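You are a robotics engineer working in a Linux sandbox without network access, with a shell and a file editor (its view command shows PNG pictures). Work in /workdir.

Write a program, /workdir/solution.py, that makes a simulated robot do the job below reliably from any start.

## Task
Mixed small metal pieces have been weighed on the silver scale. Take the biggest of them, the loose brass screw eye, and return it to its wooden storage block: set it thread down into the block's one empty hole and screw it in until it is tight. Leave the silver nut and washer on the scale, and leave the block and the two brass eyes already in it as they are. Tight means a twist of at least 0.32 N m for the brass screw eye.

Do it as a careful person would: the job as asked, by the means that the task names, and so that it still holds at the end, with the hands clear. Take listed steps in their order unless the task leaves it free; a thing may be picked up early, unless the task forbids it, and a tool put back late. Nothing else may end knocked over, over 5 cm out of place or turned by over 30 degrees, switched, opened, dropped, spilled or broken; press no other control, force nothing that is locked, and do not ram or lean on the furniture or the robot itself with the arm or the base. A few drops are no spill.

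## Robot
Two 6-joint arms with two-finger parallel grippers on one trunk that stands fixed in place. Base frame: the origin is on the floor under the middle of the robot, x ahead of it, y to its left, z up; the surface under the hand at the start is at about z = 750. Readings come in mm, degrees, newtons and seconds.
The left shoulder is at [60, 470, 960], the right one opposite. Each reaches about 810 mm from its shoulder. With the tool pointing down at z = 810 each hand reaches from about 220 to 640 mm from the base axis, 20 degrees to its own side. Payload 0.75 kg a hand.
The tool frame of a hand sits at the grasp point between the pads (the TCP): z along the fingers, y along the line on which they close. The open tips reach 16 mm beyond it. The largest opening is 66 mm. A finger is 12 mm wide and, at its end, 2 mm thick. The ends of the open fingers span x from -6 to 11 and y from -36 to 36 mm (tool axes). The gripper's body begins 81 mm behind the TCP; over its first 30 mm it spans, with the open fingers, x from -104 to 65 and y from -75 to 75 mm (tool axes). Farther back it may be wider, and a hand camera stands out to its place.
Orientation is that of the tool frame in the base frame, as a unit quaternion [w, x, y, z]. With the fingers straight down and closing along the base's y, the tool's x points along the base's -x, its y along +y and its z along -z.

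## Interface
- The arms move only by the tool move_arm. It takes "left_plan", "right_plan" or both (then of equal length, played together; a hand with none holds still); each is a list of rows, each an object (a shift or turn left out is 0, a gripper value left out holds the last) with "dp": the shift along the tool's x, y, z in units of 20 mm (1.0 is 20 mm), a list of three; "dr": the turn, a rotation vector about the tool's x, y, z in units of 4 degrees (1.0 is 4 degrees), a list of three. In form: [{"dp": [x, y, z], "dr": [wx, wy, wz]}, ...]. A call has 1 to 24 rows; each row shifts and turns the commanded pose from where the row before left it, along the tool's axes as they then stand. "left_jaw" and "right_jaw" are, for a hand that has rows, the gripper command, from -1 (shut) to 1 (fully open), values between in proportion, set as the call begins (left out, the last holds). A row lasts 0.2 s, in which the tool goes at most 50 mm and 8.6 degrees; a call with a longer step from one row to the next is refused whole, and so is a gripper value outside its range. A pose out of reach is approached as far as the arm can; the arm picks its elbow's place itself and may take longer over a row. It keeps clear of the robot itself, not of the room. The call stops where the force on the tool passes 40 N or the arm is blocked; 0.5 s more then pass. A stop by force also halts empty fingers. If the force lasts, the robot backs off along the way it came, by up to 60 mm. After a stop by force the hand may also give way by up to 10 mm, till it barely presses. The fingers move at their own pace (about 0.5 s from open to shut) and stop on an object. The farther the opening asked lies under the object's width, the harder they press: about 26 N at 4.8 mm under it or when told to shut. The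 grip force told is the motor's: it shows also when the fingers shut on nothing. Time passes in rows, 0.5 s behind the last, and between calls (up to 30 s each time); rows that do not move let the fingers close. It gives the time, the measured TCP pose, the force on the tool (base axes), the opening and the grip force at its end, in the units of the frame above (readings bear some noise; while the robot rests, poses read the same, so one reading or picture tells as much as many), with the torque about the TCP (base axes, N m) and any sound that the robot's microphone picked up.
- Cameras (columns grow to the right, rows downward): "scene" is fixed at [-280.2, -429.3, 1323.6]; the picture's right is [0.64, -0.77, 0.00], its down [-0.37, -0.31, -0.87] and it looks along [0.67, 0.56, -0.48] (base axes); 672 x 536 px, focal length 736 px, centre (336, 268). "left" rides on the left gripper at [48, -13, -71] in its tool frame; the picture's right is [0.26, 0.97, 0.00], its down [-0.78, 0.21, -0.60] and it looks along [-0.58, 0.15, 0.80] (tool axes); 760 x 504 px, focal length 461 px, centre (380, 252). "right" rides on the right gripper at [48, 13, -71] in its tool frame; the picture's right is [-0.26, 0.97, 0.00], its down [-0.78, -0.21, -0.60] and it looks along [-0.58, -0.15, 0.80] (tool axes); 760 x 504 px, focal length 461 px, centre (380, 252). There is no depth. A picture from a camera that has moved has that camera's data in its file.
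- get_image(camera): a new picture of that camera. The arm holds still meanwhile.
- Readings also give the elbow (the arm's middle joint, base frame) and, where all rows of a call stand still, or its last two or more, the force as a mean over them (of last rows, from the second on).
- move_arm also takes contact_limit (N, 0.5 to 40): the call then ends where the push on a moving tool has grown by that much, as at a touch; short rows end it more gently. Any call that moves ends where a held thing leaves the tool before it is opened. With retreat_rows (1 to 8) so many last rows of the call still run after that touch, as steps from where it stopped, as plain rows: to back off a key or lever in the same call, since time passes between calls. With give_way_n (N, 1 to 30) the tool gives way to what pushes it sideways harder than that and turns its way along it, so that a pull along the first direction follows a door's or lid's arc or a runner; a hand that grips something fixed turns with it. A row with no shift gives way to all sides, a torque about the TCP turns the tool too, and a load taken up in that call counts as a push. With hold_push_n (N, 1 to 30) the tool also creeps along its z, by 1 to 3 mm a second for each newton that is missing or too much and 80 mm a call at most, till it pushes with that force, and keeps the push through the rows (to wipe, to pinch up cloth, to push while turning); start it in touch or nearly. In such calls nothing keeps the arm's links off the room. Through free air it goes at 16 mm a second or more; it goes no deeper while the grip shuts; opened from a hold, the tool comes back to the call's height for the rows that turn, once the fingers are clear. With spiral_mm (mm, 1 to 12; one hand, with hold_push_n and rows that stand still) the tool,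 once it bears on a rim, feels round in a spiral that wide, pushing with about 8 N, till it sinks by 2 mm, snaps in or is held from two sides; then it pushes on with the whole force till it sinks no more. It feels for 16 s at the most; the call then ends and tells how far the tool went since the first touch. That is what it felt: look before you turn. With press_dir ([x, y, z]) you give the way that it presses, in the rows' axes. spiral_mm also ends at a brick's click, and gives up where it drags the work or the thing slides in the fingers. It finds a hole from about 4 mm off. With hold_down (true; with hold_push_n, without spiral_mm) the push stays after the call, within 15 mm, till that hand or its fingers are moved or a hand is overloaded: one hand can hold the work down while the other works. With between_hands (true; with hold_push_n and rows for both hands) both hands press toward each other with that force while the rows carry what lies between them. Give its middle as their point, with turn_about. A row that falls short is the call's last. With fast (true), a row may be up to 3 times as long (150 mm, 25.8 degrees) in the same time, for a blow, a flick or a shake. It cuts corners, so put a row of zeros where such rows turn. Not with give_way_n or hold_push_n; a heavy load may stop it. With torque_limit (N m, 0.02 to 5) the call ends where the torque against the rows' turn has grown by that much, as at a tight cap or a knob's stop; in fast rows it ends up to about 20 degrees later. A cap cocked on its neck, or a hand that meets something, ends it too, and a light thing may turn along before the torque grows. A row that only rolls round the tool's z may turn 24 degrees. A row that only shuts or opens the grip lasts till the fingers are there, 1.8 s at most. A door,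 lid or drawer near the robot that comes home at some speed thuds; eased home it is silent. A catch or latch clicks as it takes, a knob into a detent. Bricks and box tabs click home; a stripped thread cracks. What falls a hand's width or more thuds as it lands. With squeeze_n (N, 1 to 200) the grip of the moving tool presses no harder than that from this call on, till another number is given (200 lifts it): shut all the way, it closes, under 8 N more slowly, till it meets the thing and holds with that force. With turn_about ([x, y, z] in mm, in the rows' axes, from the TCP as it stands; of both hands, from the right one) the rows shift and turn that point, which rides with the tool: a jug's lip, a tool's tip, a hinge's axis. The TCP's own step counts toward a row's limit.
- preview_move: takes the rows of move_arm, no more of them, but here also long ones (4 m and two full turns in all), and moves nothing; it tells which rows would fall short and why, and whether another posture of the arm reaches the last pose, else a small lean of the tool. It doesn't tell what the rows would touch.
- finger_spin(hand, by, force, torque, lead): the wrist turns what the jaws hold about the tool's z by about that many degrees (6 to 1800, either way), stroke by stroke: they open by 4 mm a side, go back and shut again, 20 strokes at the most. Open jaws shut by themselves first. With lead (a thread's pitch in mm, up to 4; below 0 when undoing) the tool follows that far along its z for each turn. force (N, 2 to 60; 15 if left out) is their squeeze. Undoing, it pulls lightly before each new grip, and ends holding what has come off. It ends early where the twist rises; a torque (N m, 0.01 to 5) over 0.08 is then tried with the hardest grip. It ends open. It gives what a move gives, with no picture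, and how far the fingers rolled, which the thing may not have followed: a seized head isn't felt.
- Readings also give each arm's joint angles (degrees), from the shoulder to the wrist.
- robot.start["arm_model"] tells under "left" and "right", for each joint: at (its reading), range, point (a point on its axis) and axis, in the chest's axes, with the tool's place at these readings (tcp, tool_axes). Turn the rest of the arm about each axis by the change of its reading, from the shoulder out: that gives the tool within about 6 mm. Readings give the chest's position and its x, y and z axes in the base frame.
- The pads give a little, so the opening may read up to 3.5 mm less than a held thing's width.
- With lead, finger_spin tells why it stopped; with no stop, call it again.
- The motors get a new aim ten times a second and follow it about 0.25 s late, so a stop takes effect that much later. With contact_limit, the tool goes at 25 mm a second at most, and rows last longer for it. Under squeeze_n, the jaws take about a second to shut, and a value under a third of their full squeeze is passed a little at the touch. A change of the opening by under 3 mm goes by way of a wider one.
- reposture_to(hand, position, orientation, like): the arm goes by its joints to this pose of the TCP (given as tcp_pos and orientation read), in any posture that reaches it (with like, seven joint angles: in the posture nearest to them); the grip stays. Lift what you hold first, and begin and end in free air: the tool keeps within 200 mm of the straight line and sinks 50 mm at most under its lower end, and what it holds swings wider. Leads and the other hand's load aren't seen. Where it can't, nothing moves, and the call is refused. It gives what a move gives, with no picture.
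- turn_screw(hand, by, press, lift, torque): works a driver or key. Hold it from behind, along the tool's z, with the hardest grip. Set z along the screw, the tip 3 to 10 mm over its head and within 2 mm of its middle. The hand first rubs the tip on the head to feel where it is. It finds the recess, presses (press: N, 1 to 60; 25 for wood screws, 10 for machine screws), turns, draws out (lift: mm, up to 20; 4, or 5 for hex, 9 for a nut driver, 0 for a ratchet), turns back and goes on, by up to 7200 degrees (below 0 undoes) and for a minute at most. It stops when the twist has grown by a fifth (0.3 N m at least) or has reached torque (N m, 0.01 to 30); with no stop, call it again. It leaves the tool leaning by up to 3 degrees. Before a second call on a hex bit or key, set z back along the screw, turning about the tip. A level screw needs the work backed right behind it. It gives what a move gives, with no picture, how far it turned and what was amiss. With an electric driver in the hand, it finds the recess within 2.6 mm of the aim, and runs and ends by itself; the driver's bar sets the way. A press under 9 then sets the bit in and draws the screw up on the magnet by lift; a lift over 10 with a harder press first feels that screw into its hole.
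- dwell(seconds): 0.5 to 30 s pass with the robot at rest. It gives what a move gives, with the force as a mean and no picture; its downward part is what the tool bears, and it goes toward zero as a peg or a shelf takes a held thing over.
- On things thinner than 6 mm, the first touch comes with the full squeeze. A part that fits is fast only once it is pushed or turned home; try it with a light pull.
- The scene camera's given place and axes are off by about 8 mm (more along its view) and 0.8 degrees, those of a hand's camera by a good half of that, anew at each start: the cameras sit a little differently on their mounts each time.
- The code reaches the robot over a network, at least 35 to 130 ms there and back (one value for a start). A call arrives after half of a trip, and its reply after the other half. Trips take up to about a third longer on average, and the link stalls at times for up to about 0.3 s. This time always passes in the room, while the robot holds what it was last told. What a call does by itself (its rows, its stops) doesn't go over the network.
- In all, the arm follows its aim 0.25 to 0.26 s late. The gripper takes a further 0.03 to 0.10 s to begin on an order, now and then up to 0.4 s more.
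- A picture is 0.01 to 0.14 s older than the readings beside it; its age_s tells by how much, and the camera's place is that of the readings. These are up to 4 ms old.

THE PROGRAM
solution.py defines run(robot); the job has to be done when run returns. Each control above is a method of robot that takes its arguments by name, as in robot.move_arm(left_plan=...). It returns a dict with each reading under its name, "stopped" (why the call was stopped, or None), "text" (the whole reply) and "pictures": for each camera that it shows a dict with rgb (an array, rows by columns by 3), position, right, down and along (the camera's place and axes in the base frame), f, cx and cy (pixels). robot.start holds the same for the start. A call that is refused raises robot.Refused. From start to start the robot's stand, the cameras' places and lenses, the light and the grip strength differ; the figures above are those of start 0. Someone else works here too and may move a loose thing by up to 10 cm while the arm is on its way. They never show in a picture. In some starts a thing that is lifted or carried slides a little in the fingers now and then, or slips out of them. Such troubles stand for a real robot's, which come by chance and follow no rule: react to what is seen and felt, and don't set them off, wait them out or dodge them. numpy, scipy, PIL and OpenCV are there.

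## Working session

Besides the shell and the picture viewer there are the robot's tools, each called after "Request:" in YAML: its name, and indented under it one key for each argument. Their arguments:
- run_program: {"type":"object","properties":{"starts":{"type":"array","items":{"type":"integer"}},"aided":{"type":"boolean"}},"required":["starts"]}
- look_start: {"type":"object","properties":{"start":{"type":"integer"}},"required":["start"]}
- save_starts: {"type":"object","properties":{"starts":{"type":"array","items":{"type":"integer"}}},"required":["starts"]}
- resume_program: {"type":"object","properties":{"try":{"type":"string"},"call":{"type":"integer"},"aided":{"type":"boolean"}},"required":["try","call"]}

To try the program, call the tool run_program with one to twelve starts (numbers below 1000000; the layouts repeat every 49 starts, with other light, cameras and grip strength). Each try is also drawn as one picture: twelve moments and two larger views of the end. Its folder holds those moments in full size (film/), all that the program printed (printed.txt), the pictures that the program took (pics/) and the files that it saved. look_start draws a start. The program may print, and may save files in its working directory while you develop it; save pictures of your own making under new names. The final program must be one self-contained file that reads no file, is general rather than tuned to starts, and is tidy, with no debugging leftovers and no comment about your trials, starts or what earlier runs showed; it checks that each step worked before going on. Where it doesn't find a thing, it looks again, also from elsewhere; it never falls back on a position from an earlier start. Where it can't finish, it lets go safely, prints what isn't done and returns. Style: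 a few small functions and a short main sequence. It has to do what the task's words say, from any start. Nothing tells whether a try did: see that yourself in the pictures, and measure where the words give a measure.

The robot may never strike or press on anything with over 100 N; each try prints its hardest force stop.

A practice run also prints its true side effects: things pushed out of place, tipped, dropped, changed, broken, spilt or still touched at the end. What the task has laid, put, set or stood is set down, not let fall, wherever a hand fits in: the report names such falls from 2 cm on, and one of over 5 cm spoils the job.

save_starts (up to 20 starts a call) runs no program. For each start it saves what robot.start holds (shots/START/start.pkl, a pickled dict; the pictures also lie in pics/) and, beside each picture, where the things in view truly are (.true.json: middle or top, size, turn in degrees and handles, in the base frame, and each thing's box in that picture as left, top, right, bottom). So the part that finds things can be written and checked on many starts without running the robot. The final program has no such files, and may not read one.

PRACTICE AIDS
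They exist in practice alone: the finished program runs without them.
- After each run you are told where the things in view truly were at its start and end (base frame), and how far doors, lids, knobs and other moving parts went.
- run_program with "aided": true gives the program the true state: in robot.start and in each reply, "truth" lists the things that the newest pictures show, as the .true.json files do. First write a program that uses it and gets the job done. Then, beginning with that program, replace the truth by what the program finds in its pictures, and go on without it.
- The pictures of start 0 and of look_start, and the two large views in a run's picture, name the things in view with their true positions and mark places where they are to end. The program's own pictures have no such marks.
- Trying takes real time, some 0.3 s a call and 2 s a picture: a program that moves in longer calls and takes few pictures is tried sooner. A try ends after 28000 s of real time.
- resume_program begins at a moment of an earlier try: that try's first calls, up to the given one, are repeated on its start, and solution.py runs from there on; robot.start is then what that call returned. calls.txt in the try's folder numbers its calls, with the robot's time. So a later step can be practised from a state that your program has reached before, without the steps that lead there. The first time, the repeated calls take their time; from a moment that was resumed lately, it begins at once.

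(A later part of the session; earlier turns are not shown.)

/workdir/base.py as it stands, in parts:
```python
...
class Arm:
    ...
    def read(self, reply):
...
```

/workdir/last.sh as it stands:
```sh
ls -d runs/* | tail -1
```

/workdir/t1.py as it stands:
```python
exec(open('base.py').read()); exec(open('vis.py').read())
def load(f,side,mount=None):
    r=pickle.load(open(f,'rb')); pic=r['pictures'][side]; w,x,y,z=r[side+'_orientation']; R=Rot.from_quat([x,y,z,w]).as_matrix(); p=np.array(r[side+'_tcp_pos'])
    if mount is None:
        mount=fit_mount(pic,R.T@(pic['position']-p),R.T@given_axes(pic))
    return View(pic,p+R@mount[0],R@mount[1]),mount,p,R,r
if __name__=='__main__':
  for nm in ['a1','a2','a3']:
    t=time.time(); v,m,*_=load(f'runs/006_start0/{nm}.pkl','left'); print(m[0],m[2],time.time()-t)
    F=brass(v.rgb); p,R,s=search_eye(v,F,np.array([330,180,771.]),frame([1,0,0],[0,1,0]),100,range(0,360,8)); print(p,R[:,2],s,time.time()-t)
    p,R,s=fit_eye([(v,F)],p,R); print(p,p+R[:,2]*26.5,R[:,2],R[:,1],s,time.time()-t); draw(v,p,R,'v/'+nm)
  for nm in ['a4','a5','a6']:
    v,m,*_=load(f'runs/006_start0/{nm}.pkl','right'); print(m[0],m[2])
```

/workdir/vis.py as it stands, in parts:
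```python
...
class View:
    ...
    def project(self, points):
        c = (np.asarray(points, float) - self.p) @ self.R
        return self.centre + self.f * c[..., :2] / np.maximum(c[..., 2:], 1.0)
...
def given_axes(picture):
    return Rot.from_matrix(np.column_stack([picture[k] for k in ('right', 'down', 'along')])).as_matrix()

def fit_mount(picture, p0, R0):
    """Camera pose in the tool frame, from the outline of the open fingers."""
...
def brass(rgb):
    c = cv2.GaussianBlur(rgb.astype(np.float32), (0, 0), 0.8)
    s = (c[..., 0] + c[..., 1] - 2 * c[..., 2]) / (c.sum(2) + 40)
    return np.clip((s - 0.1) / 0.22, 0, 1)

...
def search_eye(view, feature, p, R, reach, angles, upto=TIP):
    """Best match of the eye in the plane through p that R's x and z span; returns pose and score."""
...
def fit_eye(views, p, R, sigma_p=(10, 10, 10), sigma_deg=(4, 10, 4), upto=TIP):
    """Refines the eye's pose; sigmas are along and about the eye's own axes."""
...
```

```bash
cd /workdir && cat > an12.py <<'E'
exec(open('t1.py').read().split("if __name__")[0])
import sys
ims=[]
for i in range(4):
    rgb,f,c,p,R,P,RR=pickle.load(open(f'{sys.argv[1]}/h{i}.pkl','rb'))
    v=View(dict(rgb=rgb,f=f,cx=c[0],cy=c[1]),p,R)
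    ax=1 if i in(1,2) else 0
    gx=np.arange(-130*3,130*3)/3; gz=np.arange(-220*3,30*3)/3
    uv=v.project(P+gx[None,:,None]*RR[:,ax]+gz[:,None,None]*RR[:,2]).astype('f4')-.5
    im=cv2.remap(rgb,uv[...,0],uv[...,1],cv2.INTER_CUBIC)
    im=(255*(im/255.)**.55).astype('u1')
    for x in range(-120,121,20): cv2.line(im,((x+130)*3,0),((x+130)*3,750),(0,255,255),1); cv2.putText(im,str(x),((x+130)*3,12),0,.4,(255,0,0))
    for z in range(-200,21,20): cv2.line(im,(0,(z+220)*3),(780,(z+220)*3),(0,255,255),1); cv2.putText(im,str(z),(0,(z+220)*3),0,.4,(255,0,0))
    cv2.putText(im,'xy'[ax],(30,60),0,1,(255,0,0),2)
    ims.append(im)
cv2.imwrite('v/m.png',np.vstack([np.hstack(ims[:2]),np.hstack(ims[2:])])[...,::-1])
E
python3 an12.py $(sh last.sh)
```

```text
(no output)
```

View /workdir/v/m.png

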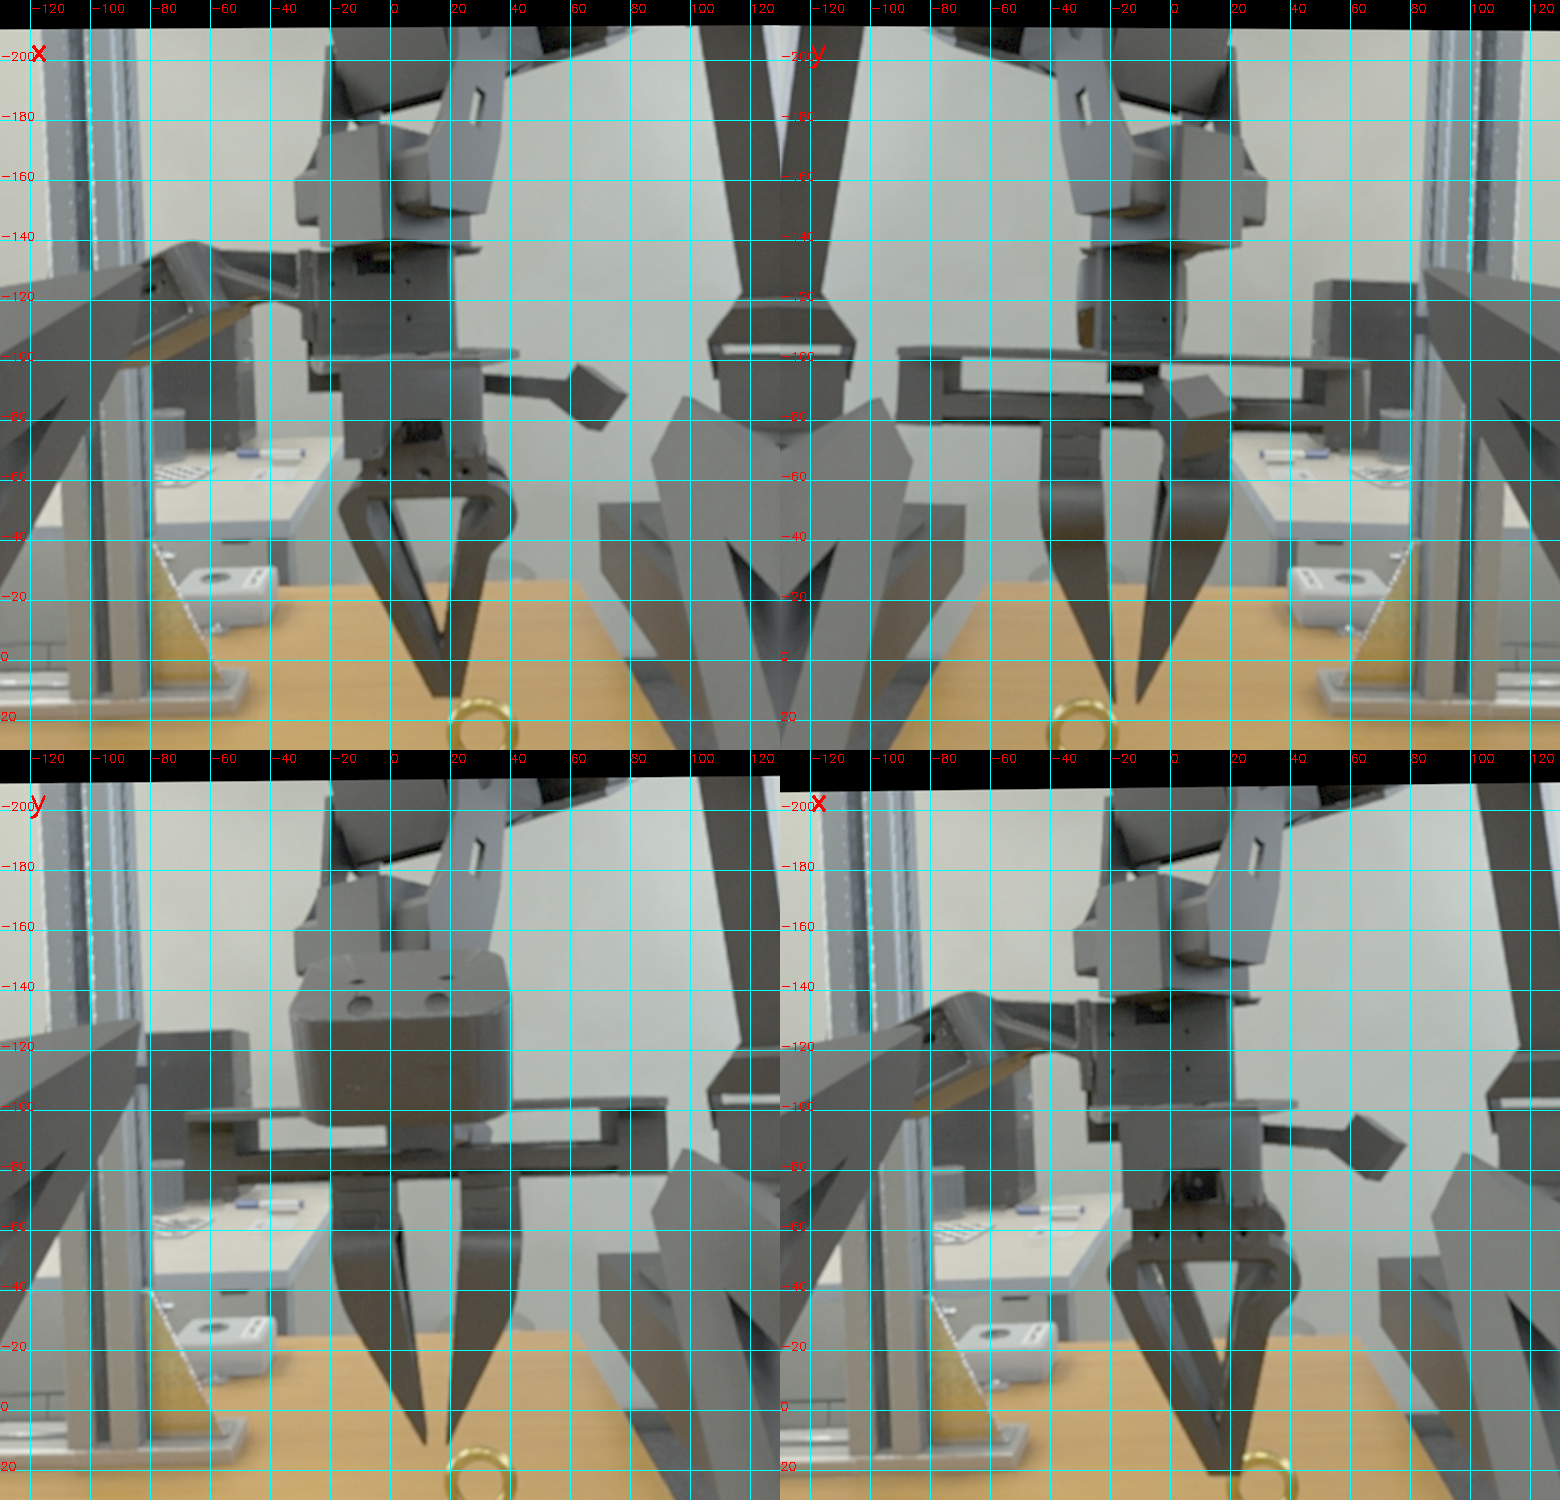

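```bash
cd /workdir && mkdir -p old && mv exp*.py an3*.py old/ && cat > core.py <<'E'
import cv2
import numpy as np
from scipy.ndimage import gaussian_filter1d, map_coordinates
from scipy.optimize import least_squares
from scipy.spatial.transform import Rotation

X, Y, Z = np.eye(3)
DOWN = np.diag([-1.0, 1.0, -1.0])
JOINTS = [0, 1, 3, 4, 5, 6]
PLAY = np.radians([0.12, 1.02, 0.35, 0.1, 0.1, 0.1])
STIFFNESS = np.array([43, 265, 227, 10.4, 37, 10.4]) * 1000
STILL = {'dp': [0, 0, 0]}


class Trouble(Exception):
    """A step did not work."""


def unit(v):
    return np.asarray(v, float) / np.linalg.norm(v)


def turn(vector):
    return Rotation.from_rotvec(vector).as_matrix()


def rot(axis, degrees):
    return turn(unit(axis) * np.radians(degrees))


def rotvec(R):
    return Rotation.from_matrix(R).as_rotvec()


def swing(a, b):
    """The shortest turn from direction a to direction b, as a rotation vector."""
    axis = np.cross(a, b)
    return axis / max(np.linalg.norm(axis), 1e-9) * np.arctan2(np.linalg.norm(axis), np.dot(a, b))


def frame(z, x):
    z = unit(z)
    x = unit(x - z * np.dot(x, z))
    return np.column_stack([x, np.cross(z, x), z])


def rows_between(a, b):
    (p0, R0), (p1, R1) = a, b
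    spin = rotvec(R0.T @ R1)
    n = int(max(np.linalg.norm(p1 - p0) / 45, np.degrees(np.linalg.norm(spin)) / 8.4)) + 1
    return [{'dp': ((R0 @ turn(spin * i / n)).T @ (p1 - p0) / n / 20).tolist(),
             'dr': (np.degrees(spin) / n / 4).tolist()} for i in range(n)]


class Arm:
    """One arm. Its aims lead the soft joints by their play and by the sag that it has seen so far."""

    def __init__(self, robot, side):
        self.robot, self.side = robot, side
        model, chest = robot.start['arm_model'][side], np.array(robot.start['chest position'])
        self.home = np.radians(model['at'])[JOINTS]
        self.limits = np.radians(model['range'])[JOINTS]
        self.pivots, self.axes = np.array(model['point'])[JOINTS] + chest, np.array(model['axis'])[JOINTS]
        self.tool = model['tcp'] + chest, Rotation.from_matrix(np.transpose(model['tool_axes'])).as_matrix()
        self.sag, self.lean = np.zeros(6), np.eye(3)
        self.read(robot.start)
        self.aim = self.p, self.R

    def forward(self, q):
        R, t, pivots, axes = np.eye(3), np.zeros(3), [], []
        for pivot, axis, step in zip(self.pivots, self.axes, turn(self.axes * (q - self.home)[:, None])):
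            pivots.append(R @ pivot + t)
            axes.append(R @ axis)
            t, R = t + R @ (pivot - step @ pivot), R @ step
        p = R @ self.tool[0] + t
        return p, R @ self.tool[1], np.vstack([np.cross(axes, p - np.array(pivots)).T, 200 * np.transpose(axes)])

    def inverse(self, p, R, q):
        """Joint angles near q for a pose, or None."""
        for _ in range(40):
            p0, R0, J = self.forward(q)
            miss = np.r_[p - p0, 200 * rotvec(R @ R0.T)]
            if np.linalg.norm(miss) < 0.01:
                return q
            step = np.linalg.solve(J.T @ J + 4 * np.eye(6), J.T @ miss)
            q = q + step * min(1, 0.3 / np.abs(step).max())
        return None

    def read(self, reply):
        get = lambda name: np.array(reply[f'{self.side}_{name}'], float)
        self.p, self.told = get('tcp_pos'), Rotation.from_quat(np.roll(get('orientation'), -1)).as_matrix()
        angles = np.radians(get('joint angles'))[JOINTS]
        self.q = self.inverse(self.p, self.told, angles)
        if self.q is None:
            self.q = angles
        self.force, self.torque, self.width = get('wrist_force'), get('wrist_torque'), float(get('gripper_width'))

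    @property
    def R(self):
        return self.lean @ self.told

    def route(self, p, R, step=30.0):
        """Joint angles along a straight way to a pose, rolling the way that the wrist can; None if out of reach."""
        R = self.lean.T @ R
        bend = swing(self.told[:, 2], R[:, 2])
        roll = rotvec((turn(bend) @ self.told).T @ R)[2]
        for roll in (roll, roll - 2 * np.pi * np.sign(roll)):
            n = int(max(np.linalg.norm(p - self.p) / step, np.degrees(np.hypot(np.linalg.norm(bend), roll)) / 7.6)) + 1
            path = [self.q]
            for k in np.arange(1, n + 1) / n:
                q = self.inverse(self.p + (p - self.p) * k, turn(bend * k) @ self.told @ turn(Z * roll * k), path[-1])
                if q is None or np.any(q < self.limits[:, 0] + 0.02) or np.any(q > self.limits[:, 1] - 0.02):
                    break
                path.append(q)
            else:
                return np.array(path)
        return None

    def play(self, rows, **options):
        for i in range(0, len(rows), 24):
            reply = self.robot.move_arm(**{self.side + '_plan': rows[i:i + 24]}, **options)
            self.read(reply)
            if reply['stopped']:
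                self.aim = self.forward(self.q + self.sag)[:2]
                raise Trouble(reply['stopped'])

    def jaws(self, opening):
        self.play([STILL] * 3, **{self.side + '_jaw': opening / 33 - 1})

    def move(self, p, R, step=30.0, free=True):
        path = self.route(p, R, step)
        if path is None:
            raise Trouble(f'the {self.side} hand cannot reach {np.round(p)}')
        moving = np.abs(path - path[0]).max(0) > np.radians(0.06)
        ways = np.sign(np.diff(path, axis=0)) * moving
        rows = []
        for q in path + self.sag + np.vstack([ways[0], ways]) * PLAY:
            aim = self.forward(q)[:2]
            rows += rows_between(self.aim, aim)
            self.aim = aim
        self.play(rows + [STILL])
        if free:
            self.sag += 0.55 * np.clip(path[-1] - self.q, -0.03, 0.03)

    def go(self, p, R, within=1.0, step=30.0):
        for _ in range(4):
            self.move(p, R, step)
            if max(np.linalg.norm(self.p - p), 100 * np.linalg.norm(rotvec(self.R @ R.T))) < within:
                break

    def touch_down(self, p, R, depth):
        """Sinks from p in small steps till the hand no longer follows."""
        heights = [self.p[2]]
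        for d in np.arange(1.5, depth, 1.5):
            self.move(p - d * Z, R, free=False)
            heights.append(self.p[2])
            if len(heights) > 2 and heights[-3] - heights[-1] < 0.8 and heights[-1] > p[2] - d + 2:
                return True
        return False
E
cat > dbg.py <<'E'
import pickle, time
np.set_printoptions(linewidth=220, suppress=True, precision=2)
LOG=[]; SHOT=[0]
_play=Arm.play
def play(self,rows,**o):
    try: _play(self,rows,**o)
    finally:
        qc=self.inverse(*self.aim,self.q)
        LOG.append((self.side,self.q,qc,self.force,self.torque,self.forward(self.q)[2],self.sag.copy(),self.width))
Arm.play=play
_go=Arm.go
def go(self,p,R,*a,**k):
    n=len(LOG); _go(self,p,R,*a,**k); print(f'   {self.side[0]} go',np.asarray(p),'n',len(LOG)-n,'err',self.p-p,np.degrees(rotvec(self.R@R.T)),'q',np.degrees(self.q).round(0),'w',self.width)
Arm.go=go
def short(r):
    return [(t['name'][:5],[int(c) for c in t['centre']],t.get('yaw'),t.get('tilt')) for t in r.get('truth',[]) if 'brass' in t['name'] or 'block' in t['name']]
E
cat > exp13.py <<'E'
def shot(arm,name):
    r=arm.robot.get_image(camera=arm.side); pic=r['pictures'][arm.side]
    pickle.dump(dict(pic=pic,p=arm.p,told=arm.told,lean=arm.lean,width=arm.width,truth=r.get('truth'),side=arm.side,mount=getattr(arm,'mount',None)),open(name+'.pkl','wb'))
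    print(name,short(r)); arm.truth=r.get('truth')
    if arm.width>65:
        p,R,miss=fit_mount(pic,arm.told.T@(pic['position']-arm.p),arm.told.T@given_axes(pic))
        if miss<getattr(arm,'miss',99): arm.mount,arm.miss=(p,R),miss
        print('   mount',p,miss)
    return View(pic,arm.p+arm.R@arm.mount[0],arm.R@arm.mount[1])
def run(robot):
    L,A=Arm(robot,'left'),Arm(robot,'right')
    try: main(L,A)
    finally: pickle.dump(LOG,open('log.pkl','wb'))
def main(L,A):
    shot(L,'l0'); shot(A,'r0')
    A.go(np.array([370,-170,1020.]),DOWN@rot(Y,22),5); shot(A,'r1')
    blk=np.array([t for t in A.truth if 'block' in t['name']][0]['centre'])
    L.go(np.array([370,130,1000.]),DOWN@rot(Y,22),5); v=shot(L,'l1'); F=brass(v.rgb)
    e=np.array([t for t in L.truth if 'brass' in t['name'] and t['tilt']>45][0]['centre'])
    p,R,s=search_eye(v,F,e,frame(X,Y),50,range(0,360,8))
    p,R,s=fit_eye([(v,F)],p,R); print(p,R[:,2],s)
    for h,b in ((45,45),(15,18)):
        G=frame(-Z,-R[:,2]); g=p+R[:,2]*34-G[:,0]*2.5+14*Z
        L.go(g+h*Z+G[:,0]*b,G,2)
        v=shot(L,f'l2_{h}'); F=brass(v.rgb)
        p,R,s=search_eye(v,F,p,R,25,range(-8,9,4)); p,R,s=fit_eye([(v,F)],p,R); print(p,R[:,2],R[:,1],s)
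        if s<.6: return
    G=frame(-Z,-R[:,2]); g=p+R[:,2]*35-G[:,0]*2.5+14*Z
    L.jaws(20); L.go(g+7*Z,G); n=len(LOG)
    print('touch',L.touch_down(g+7*Z,G,20),g,L.p,[round(L.forward(l[1])[0][2],1) for l in LOG[n:]],L.force)
    L.move(L.p+0.3*Z,G,free=False); L.jaws(0); print('closed',L.width,L.p)
    L.go(L.p+40*Z,G,3); shot(L,'l3')
    a=unit([0,1,-1]); n=unit([0,1,1])
    H=np.array([330,np.clip(p[1],70,170),845.]); LR=frame(-n,-a)
    L.go(H+a*35-LR[:,0]*2.5+n*14,LR); shot(L,'l4')
    p,R=H,frame(a,X)
    A.go(H-a*90+n*20,frame(a,n),5)
    for i,(d,up) in enumerate(((45,15),(25,0))):
        n=R[:,1]*np.sign(R[2,1]); a=R[:,2]
        A.go(p-a*d+n*up,frame(a,n),2); v=shot(A,f'r2_{i}'); F=brass(v.rgb)
        p,R,s=search_eye(v,F,p,R,25,range(-12,13,4),upto=30); p,R,s=fit_eye([(v,F)],p,R,upto=32); print(p,R[:,2],R[:,1],s)
        if s<.5: return
    a=R[:,2]; G=frame(a,-R[:,0]*np.sign(R[0,0]))
    A.move(p-a*45,A.R); A.go(p-a*45,G,3); shot(A,'r3')
    A.go(p-a*22,G,2); shot(A,'r4'); A.jaws(30)
    A.go(p-G[:,0],G,step=10); shot(A,'r5')
    A.jaws(0); print('closed',A.width); shot(A,'r6')
    L.jaws(33); L.go(L.p-L.R[:,2]*40+L.R[:,0]*20,L.R,5); shot(A,'r7'); shot(L,'l5')
    L.go(L.p+[0,60,60],L.R,8)
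    A.go(np.array([330,H[1]-90,900]),DOWN,5); shot(A,'r8')
    hole=np.array([blk[0],blk[1]+60,795])
    A.go(hole+[-20,-30,135],DOWN,2); shot(A,'r9')
    A.go(hole+[-10,0,95],DOWN); shot(A,'r10')
    A.go(hole+[0,0,80],DOWN); shot(A,'r11')
    A.go(hole+[0,0,80],DOWN@rot(Z,-90)); shot(A,'r12')
    A.go(hole+[0,0,80],DOWN@rot(Z,-180)); shot(A,'r13')
    # lay it on the table for pictures
    A.go(hole+[0,0,100],DOWN,5); A.go(hole+[0,100,100],DOWN,5); A.go(hole+[0,100,30],DOWN,2); A.jaws(66); A.go(hole+[40,70,200],DOWN@rot(Y,22),5); shot(A,'r14')
    e=[t for t in A.truth if 'brass' in t['name'] and t['tilt']>45]
    if e:
        e=np.array(e[0]['centre'])
        A.go(e+[-45,0,110],DOWN,5); shot(A,'r15')
E
cat core.py vis.py dbg.py exp13.py > solution.py
```

```text
(no output)
```

Request:
run_program:
  starts: [0,1,2,3]
  aided: true

```text
start 0: the program crashed; ended at 0 s after 1 calls; force stops 0; side effects: none; picture: runs/020_start0/film.png
truly, at the start (base frame, mm): test block middle [310.0, -130.0, 772.0], turned -90.0 degrees; brass screw eye middle [310.0, -190.0, 804.0], turned -90.0 degrees; brass screw eye middle [310.0, -130.0, 804.0], turned -90.0 degrees; brass screw eye middle [330.0, 191.0, 771.0], turned -95.0 degrees; parts scale tare button middle [244.0, 155.0, 769.0], slid to -0.0 (shut 0.0, open 2.0); parts scale middle [330.0, 210.0, 759.0], turned -90.0 degrees; nut middle [390.0, 250.0, 772.0], turned -90.0 degrees; washer middle [290.0, 265.0, 769.0], turned -90.0 degrees; spring clamp middle [647.0, 40.0, 796.0], turned 60.0 degrees; screw eye middle [646.0, -67.0, 793.0], turned -75.0 degrees; clamp lever middle [662.0, 33.0, 796.0], turned to -0.0 degrees (shut 0.0, open 27.0); clamp lever middle [709.0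, -82.0, 796.0], turned to -0.0 degrees (shut 0.0, open 27.0); spring clamp middle [708.0, -66.0, 796.0], turned 1.0 degrees
truly, at the end (base frame, mm): test block middle [310.0, -130.0, 772.0], turned -90.0 degrees; brass screw eye middle [310.0, -190.0, 804.0], turned -90.0 degrees; brass screw eye middle [310.0, -130.0, 804.0], turned -90.0 degrees; brass screw eye middle [330.0, 191.0, 771.0], turned -95.0 degrees; parts scale tare button middle [244.0, 155.0, 769.0], slid to -0.0 (shut 0.0, open 2.0); parts scale middle [330.0, 210.0, 759.0], turned -90.0 degrees; nut middle [390.0, 250.0, 772.0], turned -90.0 degrees; washer middle [290.0, 265.0, 769.0], turned -90.0 degrees; spring clamp middle [647.0, 40.0, 796.0], turned 60.0 degrees; screw eye middle [646.0, -67.0, 793.0], turned -75.0 degrees; clamp lever middle [662.0, 33.0, 796.0], turned to -0.0 degrees (shut 0.0, open 27.0); clamp lever middle [709.0, -82.0, 796.0], turned to -0.0 degrees (shut 0.0, open 27.0); spring clamp middle [708.0, -66.0, 796.0], turned 1.0 degrees
truly, parts that move: parts scale tare button slides from 0 (shut) to 2 (open) mm: -0 at the start, -0 to -0 on the way, -0 at the end; clamp lever turns from 0 (shut) to 27 (open) degrees: -0 at the start, -0 to -0 on the way, -0 at the end; clamp lever turns from 0 (shut) to 27 (open) degrees: -0 at the start, -0 to -0 on the way, -0 at the end
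l0 [('test ', [310, -130, 772], -90.0, 0), ('brass', [310, -190, 804], -90.0, 0), ('brass', [310, -130, 804], -90.0, 0), ('brass', [330, 191, 771], -95.0, 90)]
Traceback (most recent call last):
  File "solution.py", line 320, in run
    try: main(L,A)
         ~~~~^^^^^
  File "solution.py", line 323, in main
    shot(L,'l0'); shot(A,'r0')
    ~~~~^^^^^^^^
  File "solution.py", line 314, in shot
    p,R,miss=fit_mount(pic,arm.told.T@(pic['position']-arm.p),arm.told.T@given_axes(pic))
                                                                         ~~~~~~~~~~^^^^^
  File "solution.py", line 185, in given_axes
    return Rot.from_matrix(np.column_stack([picture[k] for k in ('right', 'down', 'along')])).as_matrix()
           ^^^
NameError: name 'Rot' is not defined. Did you mean: 'rot'?

start 1: the program crashed; ended at 0 s after 1 calls; force stops 0; side effects: none; picture: runs/020_start1/film.png
truly, at the start (base frame, mm): test block middle [310.0, -230.0, 772.0], turned -90.0 degrees; brass screw eye middle [330.0, 91.0, 771.0], turned -95.0 degrees; parts scale middle [330.0, 110.0, 759.0], turned -90.0 degrees; parts scale tare button middle [244.0, 55.0, 769.0], slid to -0.0 (shut 0.0, open 2.0); brass screw eye middle [310.0, -290.0, 804.0], turned -90.0 degrees; brass screw eye middle [310.0, -230.0, 804.0], turned -90.0 degrees; nut middle [390.0, 150.0, 772.0], turned -90.0 degrees; washer middle [290.0, 165.0, 769.0], turned -90.0 degrees; spring clamp middle [647.0, -60.0, 796.0], turned 60.0 degrees; clamp lever middle [662.0, -67.0, 796.0], turned to -0.0 degrees (shut 0.0, open 27.0); screw eye middle [646.0, -167.0, 793.0], turned -75.0 degrees; clamp tray middle [512.0, 310.0, 766.0], turned -90.0 degrees; foam pad middle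 [685.0, -92.0, 770.0]; screw eye middle [725.0, -57.0, 793.0], turned -109.0 degrees; spring clamp middle [708.0, -166.0, 796.0], turned 1.0 degrees; clamp lever middle [709.0, -182.0, 796.0], turned to -0.0 degrees (shut 0.0, open 27.0)
truly, at the end (base frame, mm): test block middle [310.0, -230.0, 772.0], turned -90.0 degrees; brass screw eye middle [330.0, 91.0, 771.0], turned -95.0 degrees; parts scale middle [330.0, 110.0, 759.0], turned -90.0 degrees; parts scale tare button middle [244.0, 55.0, 769.0], slid to -0.0 (shut 0.0, open 2.0); brass screw eye middle [310.0, -290.0, 804.0], turned -90.0 degrees; brass screw eye middle [310.0, -230.0, 804.0], turned -90.0 degrees; nut middle [390.0, 150.0, 772.0], turned -90.0 degrees; washer middle [290.0, 165.0, 769.0], turned -90.0 degrees; spring clamp middle [647.0, -60.0, 796.0], turned 60.0 degrees; clamp lever middle [662.0, -67.0, 796.0], turned to -0.0 degrees (shut 0.0, open 27.0); screw eye middle [646.0, -167.0, 793.0], turned -75.0 degrees; clamp tray middle [512.0, 310.0, 766.0], turned -90.0 degrees; foam pad middle [685.0, -92.0, 770.0]; screw eye middle [725.0, -57.0, 793.0], turned -109.0 degrees; spring clamp middle [708.0, -166.0, 796.0], turned 1.0 degrees; clamp lever middle [709.0, -182.0, 796.0], turned to -0.0 degrees (shut 0.0, open 27.0)
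truly, parts that move: parts scale tare button slides from 0 (shut) to 2 (open) mm: -0 at the start, -0 to -0 on the way, -0 at the end; clamp lever turns from 0 (shut) to 27 (open) degrees: -0 at the start, -0 to -0 on the way, -0 at the end; clamp lever turns from 0 (shut) to 27 (open) degrees: -0 at the start, -0 to -0 on the way, -0 at the end
l0 [('test ', [310, -230, 772], -90.0, 0), ('brass', [330, 91, 771], -95.0, 90), ('brass', [310, -290, 804], -90.0, 0), ('brass', [310, -230, 804], -90.0, 0)]
Traceback (most recent call last):
  File "solution.py", line 320, in run
    try: main(L,A)
         ~~~~^^^^^
  File "solution.py", line 323, in main
    shot(L,'l0'); shot(A,'r0')
    ~~~~^^^^^^^^
  File "solution.py", line 314, in shot
    p,R,miss=fit_mount(pic,arm.told.T@(pic['position']-arm.p),arm.told.T@given_axes(pic))
                                                                         ~~~~~~~~~~^^^^^
  File "solution.py", line 185, in given_axes
    return Rot.from_matrix(np.column_stack([picture[k] for k in ('right', 'down', 'along')])).as_matrix()
           ^^^
NameError: name 'Rot' is not defined. Did you mean: 'rot'?

start 2: the program crashed; ended at 0 s after 1 calls; force stops 0; side effects: none; picture: runs/020_start2/film.png
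truly, at the start (base frame, mm): test block middle [310.0, -180.0, 772.0], turned -90.0 degrees; brass screw eye middle [330.0, 141.0, 771.0], turned -95.0 degrees; parts scale middle [330.0, 160.0, 759.0], turned -90.0 degrees; parts scale tare button middle [244.0, 105.0, 769.0], slid to -0.0 (shut 0.0, open 2.0); nut middle [390.0, 200.0, 772.0], turned -90.0 degrees; washer middle [290.0, 215.0, 769.0], turned -90.0 degrees; brass screw eye middle [310.0, -180.0, 804.0], turned -90.0 degrees; brass screw eye middle [310.0, -240.0, 804.0], turned -90.0 degrees; spring clamp middle [647.0, -9.0, 796.0], turned 60.0 degrees; clamp lever middle [662.0, -17.0, 796.0], turned to -0.0 degrees (shut 0.0, open 27.0); screw eye middle [646.0, -116.0, 793.0], turned -74.0 degrees; clamp tray middle [512.0, 360.0, 766.0], turned -90.0 degrees; foam pad middle [685.0, -42.0, 770.0]; screw eye middle [725.0, -6.0, 793.0], turned -109.0 degrees
truly, at the end (base frame, mm): test block middle [310.0, -180.0, 772.0], turned -90.0 degrees; brass screw eye middle [330.0, 141.0, 771.0], turned -95.0 degrees; parts scale middle [330.0, 160.0, 759.0], turned -90.0 degrees; parts scale tare button middle [244.0, 105.0, 769.0], slid to -0.0 (shut 0.0, open 2.0); nut middle [390.0, 200.0, 772.0], turned -90.0 degrees; washer middle [290.0, 215.0, 769.0], turned -90.0 degrees; brass screw eye middle [310.0, -180.0, 804.0], turned -90.0 degrees; brass screw eye middle [310.0, -240.0, 804.0], turned -90.0 degrees; spring clamp middle [647.0, -9.0, 796.0], turned 60.0 degrees; clamp lever middle [662.0, -17.0, 796.0], turned to -0.0 degrees (shut 0.0, open 27.0); screw eye middle [646.0, -116.0, 793.0], turned -74.0 degrees; clamp tray middle [512.0, 360.0, 766.0], turned -90.0 degrees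; foam pad middle [685.0, -42.0, 770.0]; screw eye middle [725.0, -6.0, 793.0], turned -109.0 degrees
truly, parts that move: parts scale tare button slides from 0 (shut) to 2 (open) mm: -0 at the start, -0 to -0 on the way, -0 at the end; clamp lever turns from 0 (shut) to 27 (open) degrees: -0 at the start, -0 to -0 on the way, -0 at the end
l0 [('test ', [310, -180, 772], -90.0, 0), ('brass', [330, 141, 771], -95.0, 90), ('brass', [310, -180, 804], -90.0, 0), ('brass', [310, -240, 804], -90.0, 0)]
Traceback (most recent call last):
  File "solution.py", line 320, in run
    try: main(L,A)
         ~~~~^^^^^
  File "solution.py", line 323, in main
    shot(L,'l0'); shot(A,'r0')
    ~~~~^^^^^^^^
  File "solution.py", line 314, in shot
    p,R,miss=fit_mount(pic,arm.told.T@(pic['position']-arm.p),arm.told.T@given_axes(pic))
                                                                         ~~~~~~~~~~^^^^^
  File "solution.py", line 185, in given_axes
    return Rot.from_matrix(np.column_stack([picture[k] for k in ('right', 'down', 'along')])).as_matrix()
           ^^^
NameError: name 'Rot' is not defined. Did you mean: 'rot'?

start 3: the program crashed; ended at 0 s after 1 calls; force stops 0; side effects: none; picture: runs/020_start3/film.png
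truly, at the start (base frame, mm): test block middle [310.0, -130.0, 772.0], turned -90.0 degrees; brass screw eye middle [310.0, -130.0, 804.0], turned -90.0 degrees; brass screw eye middle [310.0, -190.0, 804.0], turned -90.0 degrees; parts scale tare button middle [244.0, 155.0, 769.0], slid to -0.0 (shut 0.0, open 2.0); brass screw eye middle [330.0, 191.0, 771.0], turned -95.0 degrees; parts scale middle [330.0, 210.0, 759.0], turned -90.0 degrees; washer middle [290.0, 265.0, 769.0], turned -90.0 degrees; nut middle [390.0, 250.0, 772.0], turned -90.0 degrees; screw eye middle [646.0, -66.0, 793.0], turned -74.0 degrees
truly, at the end (base frame, mm): test block middle [310.0, -130.0, 772.0], turned -90.0 degrees; brass screw eye middle [310.0, -130.0, 804.0], turned -90.0 degrees; brass screw eye middle [310.0, -190.0, 804.0], turned -90.0 degrees; parts scale tare button middle [244.0, 155.0, 769.0], slid to -0.0 (shut 0.0, open 2.0); brass screw eye middle [330.0, 191.0, 771.0], turned -95.0 degrees; parts scale middle [330.0, 210.0, 759.0], turned -90.0 degrees; washer middle [290.0, 265.0, 769.0], turned -90.0 degrees; nut middle [390.0, 250.0, 772.0], turned -90.0 degrees; screw eye middle [646.0, -66.0, 793.0], turned -74.0 degrees
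truly, parts that move: parts scale tare button slides from 0 (shut) to 2 (open) mm: -0 at the start, -0 to -0 on the way, -0 at the end
l0 [('test ', [310, -130, 772], -90.0, 0), ('brass', [310, -130, 804], -90.0, 0), ('brass', [310, -190, 804], -90.0, 0), ('brass', [330, 191, 771], -95.0, 90)]
Traceback (most recent call last):
  File "solution.py", line 320, in run
    try: main(L,A)
         ~~~~^^^^^
  File "solution.py", line 323, in main
    shot(L,'l0'); shot(A,'r0')
    ~~~~^^^^^^^^
  File "solution.py", line 314, in shot
    p,R,miss=fit_mount(pic,arm.told.T@(pic['position']-arm.p),arm.told.T@given_axes(pic))
                                                                         ~~~~~~~~~~^^^^^
  File "solution.py", line 185, in given_axes
    return Rot.from_matrix(np.column_stack([picture[k] for k in ('right', 'down', 'along')])).as_matrix()
           ^^^
NameError: name 'Rot' is not defined. Did you mean: 'rot'?
```

```bash
cd /workdir && sed -i 's/Rot\.from/Rotation.from/' vis.py && cat > chk.py <<'E'
import symtable,builtins,sys
src=open(sys.argv[1] if len(sys.argv)>1 else 'solution.py').read()
top=symtable.symtable(src,'s','exec'); g={s.get_name() for s in top.get_symbols() if s.is_assigned() or s.is_imported() or s.is_namespace()}
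used=set()
def walk(t):
    for s in t.get_symbols():
        if s.is_referenced() and (s.is_global() or t is top):
            used.add(s.get_name())
            if s.get_name() not in g and not hasattr(builtins,s.get_name()): print('UNDEFINED',s.get_name(),'in',t.get_name())
    for c in t.get_children(): walk(c)
walk(top)
if len(sys.argv)>1: print('unused',g-used-{'run'})
E
cat >> dbg.py <<'E'
_print=print; _out=open('dbg.txt','w')
def print(*a): _print(*a,file=_out,flush=True)
E
cat core.py vis.py dbg.py exp13.py > solution.py; python3 chk.py
```

```text
(no output)
```

Request:
run_program:
  starts: [1]
  aided: true

```text
start 1: the program ran to its end; ended at 32 s after 27 calls; force stops 0; side effects: none; picture: runs/021_start1/film.png
truly, at the start (base frame, mm): test block middle [310.0, -230.0, 772.0], turned -90.0 degrees; brass screw eye middle [330.0, 91.0, 771.0], turned -95.0 degrees; parts scale middle [330.0, 110.0, 759.0], turned -90.0 degrees; parts scale tare button middle [244.0, 55.0, 769.0], slid to -0.0 (shut 0.0, open 2.0); brass screw eye middle [310.0, -290.0, 804.0], turned -90.0 degrees; brass screw eye middle [310.0, -230.0, 804.0], turned -90.0 degrees; nut middle [390.0, 150.0, 772.0], turned -90.0 degrees; washer middle [290.0, 165.0, 769.0], turned -90.0 degrees; spring clamp middle [647.0, -60.0, 796.0], turned 60.0 degrees; clamp lever middle [662.0, -67.0, 796.0], turned to -0.0 degrees (shut 0.0, open 27.0); screw eye middle [646.0, -167.0, 793.0], turned -75.0 degrees; clamp tray middle [512.0, 310.0, 766.0], turned -90.0 degrees; foam pad middle [685.0, -92.0, 770.0]; screw eye middle [725.0, -57.0, 793.0], turned -109.0 degrees; spring clamp middle [708.0, -166.0, 796.0], turned 1.0 degrees; clamp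 lever middle [709.0, -182.0, 796.0], turned to -0.0 degrees (shut 0.0, open 27.0)
truly, at the end (base frame, mm): test block middle [310.0, -230.0, 772.0], turned -90.0 degrees; brass screw eye middle [329.0, 91.0, 771.0], turned -93.0 degrees; parts scale middle [330.0, 110.0, 759.0], turned -90.0 degrees; washer middle [290.0, 165.0, 769.0], turned -90.0 degrees; nut middle [390.0, 150.0, 772.0], turned -90.0 degrees; parts scale tare button middle [244.0, 55.0, 769.0], slid to -0.0 (shut 0.0, open 2.0); brass screw eye middle [310.0, -230.0, 804.0], turned -90.0 degrees; clamp tray middle [512.0, 310.0, 766.0], turned -90.0 degrees; foam pad middle [685.0, -92.0, 770.0]; eye tray middle [512.0, 465.0, 766.0], turned -90.0 degrees; screw eye middle [725.0, -57.0, 793.0], turned -109.0 degrees; spring clamp middle [708.0, -166.0, 796.0], turned 1.0 degrees
truly, parts that move: parts scale tare button slides from 0 (shut) to 2 (open) mm: -0 at the start, -0 to -0 on the way, -0 at the end; clamp lever turns from 0 (shut) to 27 (open) degrees: -0 at the start, -0 to -0 on the way, -0 at the end; clamp lever turns from 0 (shut) to 27 (open) degrees: -0 at the start, -0 to -0 on the way, -0 at the end; clamp lever turns from 0 (shut) to 27 (open) degrees: -0 at the start, -0 to -0 on the way, -0 at the end
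```

```bash
cd /workdir && cut -c1-220 $(sh last.sh)/dbg.txt
```

```text
l0 [('test ', [310, -230, 772], -90.0, 0), ('brass', [330, 91, 771], -95.0, 90), ('brass', [310, -290, 804], -90.0, 0), ('brass', [310, -230, 804], -90.0, 0)]
   mount [ 50.24 -12.58 -71.27] 0.25779333056714876
r0 [('test ', [310, -230, 772], -90.0, 0), ('brass', [330, 91, 771], -95.0, 90), ('brass', [310, -290, 804], -90.0, 0), ('brass', [310, -230, 804], -90.0, 0)]
   mount [ 50.18  15.15 -74.55] 0.20715350570807725
   r go [ 370. -170. 1020.] n 1 err [ 1.6  0.5 -3.3] [-0.58  0.26 -0.  ] q [ 38.  27.  62.  14. 108.  40.] w 65.9
r1 [('test ', [310, -230, 772], -90.0, 0), ('brass', [310, -230, 804], -90.0, 0), ('brass', [330, 91, 771], -95.0, 90), ('brass', [310, -290, 804], -90.0, 0)]
   mount [ 50.22  15.27 -74.48] 0.21021537331701268
   l go [ 370.  130. 1000.] n 1 err [ 1.2 -0.1 -0.6] [-0.58  0.01 -0.  ] q [ 41.  33.  56.  15. 107.  44.] w 65.8
l1 [('test ', [310, -230, 772], -90.0, 0), ('brass', [310, -230, 804], -90.0, 0), ('brass', [310, -290, 804], -90.0, 0), ('brass', [330, 91, 771], -95.0, 90)]
   mount [ 50.14 -12.81 -71.2 ] 0.24091685271420188
[315.06  56.   759.38] [-0.06  1.   -0.  ] 0.7212340340805841
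   l go [315.57  47.52 818.25] n 1 err [-1.07  0.48  0.15] [ 0.32  0.01 -0.03] q [ 59.  38.  81.  -0.  62. 152.] w 65.8
l2_45 [('test ', [310, -230, 772], -90.0, 0), ('brass', [330, 91, 771], -95.0, 90), ('brass', [310, -230, 804], -90.0, 0), ('brass', [310, -290, 804], -90.0, 0)]
   mount [ 50.18 -12.72 -71.29] 0.21460079731716988
[321.93  53.5  769.36] [-0.07  1.   -0.04] [-0.02  0.03  1.  ] 1.0
   l go [320.59  71.93 797.15] n 2 err [-0.99  0.47 -1.45] [0.16 0.17 0.05] q [ 57.  37.  87.   0.  56. 151.] w 65.8
l2_15 [('test ', [310, -230, 772], -90.0, 0), ('brass', [330, 91, 771], -95.0, 90), ('brass', [310, -230, 804], -90.0, 0), ('brass', [310, -290, 804], -90.0, 0)]
   mount [ 50.08 -12.72 -71.3 ] 0.21405394195581076
[324.39  54.54 772.19] [-0.07  1.   -0.04] [-0.02  0.04  1.  ] 1.0
   l go [321.64  91.91 791.8 ] n 2 err [0.86 0.19 0.4 ] [-0.08 -0.08  0.08] q [ 55.  35.  92.  -0.  53. 149.] w 19.8
touch True [321.64  91.91 784.8 ] [322.2  91.5 791.7] [np.float64(791.7), np.float64(791.7)] [-7.8 12.   3.1]
closed 0.0 [322.3  90.8 792.6]
   l go [322.3  90.8 832.6] n 1 err [0.  0.5 0.2] [-0.31 -0.34  0.24] q [ 55.  30.  91.  -0.  58. 150.] w 0.0
l3 [('test ', [310, -230, 772], -90.0, 0), ('brass', [329, 91, 771], -93.0, 90), ('brass', [310, -230, 804], -90.0, 0), ('brass', [310, -290, 804], -90.0, 0)]
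   l go [330.   106.42 828.38] n 2 err [-0.1  -0.22  0.12] [-0.15  0.35  0.21] q [ 39.  23. 121.  85.  33.  56.] w 0.0
l4 [('test ', [310, -230, 772], -90.0, 0), ('brass', [329, 91, 771], -93.0, 90), ('brass', [310, -230, 804], -90.0, 0), ('brass', [310, -290, 804], -90.0, 0)]
   r go [330.    20.5  922.78] n 1 err [ 1.   -2.1  -3.68] [-0.72  0.14 -0.12] q [ 52.  25.  94.  50.  34. 106.] w 65.9
   r go [330.    48.79 887.43] n 2 err [ 0.5  -0.49 -1.43] [-0.28  0.15  0.06] q [ 54.  32.  90.  53.  31. 104.] w 65.9
r2_0 [('test ', [310, -230, 772], -90.0, 0), ('brass', [329, 91, 771], -93.0, 90), ('brass', [310, -230, 804], -90.0, 0), ('brass', [310, -290, 804], -90.0, 0)]
   mount [ 50.42  14.82 -74.5 ] 1.8018053114964054
[328.41  55.02 861.95] [ 0.21  0.68 -0.7 ] [-0.02 -0.71 -0.7 ] 0.1383295434296977
```

```bash
cd /workdir && cat > anlog.py <<'E'
import pickle,sys,numpy as np
np.set_printoptions(linewidth=220, suppress=True, precision=2)
LOG=pickle.load(open(sys.argv[1]+'/log.pkl','rb'))
prev={}
for side,q,qc,f,t,J,sag,w in LOG:
    tau=J.T@np.r_[f,t*1000/200]/1000
    dq=np.degrees(q-prev.get(side,q)); prev[side]=q
    print(side[0],'dq',dq.round(1),'d',np.degrees(qc-q),'tau',tau,'sag',np.degrees(sag))
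E
python3 anlog.py $(sh last.sh)
```

```text
r dq [0. 0. 0. 0. 0. 0.] d [ 0.08  0.21  0.27  0.36 -0.26 -0.04] tau [ 1.17  1.47  5.4  -0.29  3.42  0.03] sag [0. 0. 0. 0. 0. 0.]
l dq [0. 0. 0. 0. 0. 0.] d [ 0.12 -0.95  0.11 -0.24  0.56  0.29] tau [-1.23 -0.91 -5.7   0.13 -4.96  0.07] sag [0. 0. 0. 0. 0. 0.]
l dq [ 17.7   4.6  25.  -15.6 -45.3 108.9] d [ 0.11  1.07  0.23 -0.11 -0.15  0.12] tau [-0.07 -2.12 -1.23  0.09  0.19  0.05] sag [ 0.13  0.04 -0.13 -0.19  0.25  0.21]
l dq [-2.  -0.5  6.4  0.1 -5.8 -1.5] d [-0.25 -1.32  0.23  0.05 -0.03 -0.01] tau [-0.31  1.5  -2.89 -0.06 -2.65  0.02] sag [ 0.05  0.04 -0.12 -0.09  0.09  0.11]
l dq [-0.1 -0.2  0.1  0.1 -0.   0. ] d [-0.21 -1.3  -0.2  -0.13  0.07  0.05] tau [ 0.26  2.13 -1.61 -0.01 -1.74 -0.03] sag [-0.05 -0.15 -0.12 -0.07  0.08  0.1 ]
l dq [-0.1 -0.  -0.1  0.1 -0.  -0.1] d [-0.12 -1.26 -0.12 -0.23  0.08  0.12] tau [ 0.04  1.48 -2.47 -0.03 -2.05 -0.04] sag [-0.07 -0.22 -0.17 -0.1   0.07  0.07]
l dq [-1.6 -1.7  4.4  0.  -2.6 -1.4] d [-0.05 -1.49  0.64 -0.4  -0.44 -0.01] tau [ 0.32  0.47 -5.19  0.26 -3.45  0.06] sag [-0.07 -0.22 -0.17 -0.1   0.07  0.07]
l dq [ 0.  -0.3  0.5 -0.2 -0.5  0. ] d [ 0.21 -1.32  0.43 -0.28 -0.19  0.08] tau [-0.53  0.48 -4.94 -0.08 -3.28  0.06] sag [ 0.   -0.36  0.09 -0.21 -0.15  0.08]
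l dq [ 0.2 -0.   0.2 -0.2 -0.5  0.5] d [ 0.1   0.96 -0.1   0.07  0.12 -0.39] tau [-0.86 -1.47 -0.37 -0.19  0.53  0.06] sag [ 0.05 -0.33  0.08 -0.2  -0.12  0.08]
l dq [-0. -0.  0.  0. -0. -0.] d [-0.13  1.15 -0.45  0.17  0.13 -0.49] tau [-0.23  0.94  4.67 -0.02  2.81  0.04] sag [ 0.05 -0.33  0.08 -0.2  -0.12  0.08]
l dq [-0.   0.  -0.1  0.   0.2 -0. ] d [-0.14  0.86 -0.61  0.14  0.47 -0.48] tau [0.04 1.52 4.69 0.11 2.38 0.04] sag [ 0.05 -0.33  0.08 -0.2  -0.12  0.08]
l dq [-0.1  0.  -0.2  0.3  0.1 -0.2] d [-0.09  0.85 -0.44 -0.14  0.35 -0.26] tau [ 0.27 -0.43  1.43  0.05  1.22  0.02] sag [ 0.05 -0.33  0.08 -0.2  -0.12  0.08]
l dq [ 0.  -4.4 -1.1 -0.2  5.4  0.1] d [ 0.05 -1.01 -0.83 -0.08  0.66 -0.33] tau [-0.51  3.5   1.79 -0.12 -0.36  0.01] sag [ 0.05 -0.33  0.08 -0.2  -0.12  0.08]
l dq [-15.7  -7.4  29.5  84.5 -24.6 -94.2] d [-0.19  1.22  0.27  0.06  0.05  0.04] tau [ 0.43 -2.62 -1.88  0.4   0.23 -0.05] sag [ 0.05 -0.14 -0.23 -0.13  0.25 -0.09]
l dq [-0.2  0.4  0.1  0.2 -0.1  0.5] d [-0.09  1.01  0.22 -0.13 -0.21 -0.08] tau [ 0.77 -1.79 -0.68  0.25  0.48  0.05] sag [-0.02  0.05 -0.15 -0.08  0.09  0.04]
r dq [ 14.2  -2.8  32.4  36.4 -74.3  65.9] d [ 0.23  0.34  0.68  1.14 -0.43 -0.7 ] tau [-1.08 -2.96 -2.88  0.33 -0.63 -0.09] sag [-0.02 -0.44  0.34  0.14 -0.2  -0.08]
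r dq [ 2.2  7.  -4.4  3.2 -3.2 -2.3] d [ 0.21  0.25 -0.24  0.87 -0.29 -0.6 ] tau [ 1.11 -0.49  3.44 -0.56  2.26 -0.09] sag [ 0.05 -0.58  0.33  0.63 -0.27 -0.47]
r dq [-0.   0.  -0.4 -0.3  0.4  0.3] d [ 0.16 -1.9   0.05  1.24 -0.4  -0.86] tau [ 0.67  4.62  3.18 -0.46  0.29  0.06] sag [ 0.07 -0.68  0.21  0.71 -0.23 -0.49]
```

```bash
cd /workdir && python3 - <<'E'
s=open('core.py').read()
s=s[:s.index('\n    def touch_down')]
s=s.replace("PLAY = np.radians([0.12, 1.02, 0.35, 0.1, 0.1, 0.1])","PLAY = np.radians([0.14, 1.1, 0.35, 0.1, 0.1, 0.1])")
s=s.replace("self.sag, self.lean = np.zeros(6), np.eye(3)","self.sag, self.slack, self.lean = np.zeros(6), PLAY, np.eye(3)")
s=s.replace("np.vstack([ways[0], ways]) * PLAY:","np.vstack([ways[0], ways]) * self.slack:")
s=s.replace("""            self.sag += 0.55 * np.clip(path[-1] - self.q, -0.03, 0.03)""","""            miss = np.clip(path[-1] - self.q, -0.03, 0.03)
            self.sag += 0.5 * miss
            self.slack = np.clip(self.slack + 0.2 * miss * ways[-1], 0.3 * PLAY, 2 * PLAY)
        self.last=ways[-1],path[-1],free""")
open('core.py','w').write(s)
s=open('exp13.py').read()
a=s.index("    L.jaws(20); L.go(g+7*Z,G)"); b=s.index("    L.go(L.p+40*Z")
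s=s[:a]+"""    L.jaws(20); L.go(g+7*Z,G); L.move(g-2*Z,G,step=4,free=False); print('down',g,L.p,L.force)
    L.jaws(0); print('closed',L.width,L.p)
"""+s[b:]
open('exp13.py','w').write(s)
s=open('dbg.py').read()
s=s.replace("_go=Arm.go","""_move=Arm.move
MOV=[]
def move(self,*a,**k):
    q0=self.q; _move(self,*a,**k); MOV.append((self.side,q0,self.q,self.inverse(*self.aim,self.q),*self.last,self.sag.copy(),self.slack,self.forward(self.q)[2]))
Arm.move=move
_go=Arm.go""")
open('dbg.py','w').write(s)
E
sed -i "s/pickle.dump(LOG,open/pickle.dump((LOG,MOV),open/" exp13.py; cat core.py vis.py dbg.py exp13.py > solution.py; python3 chk.py
```

```text
(no output)
```

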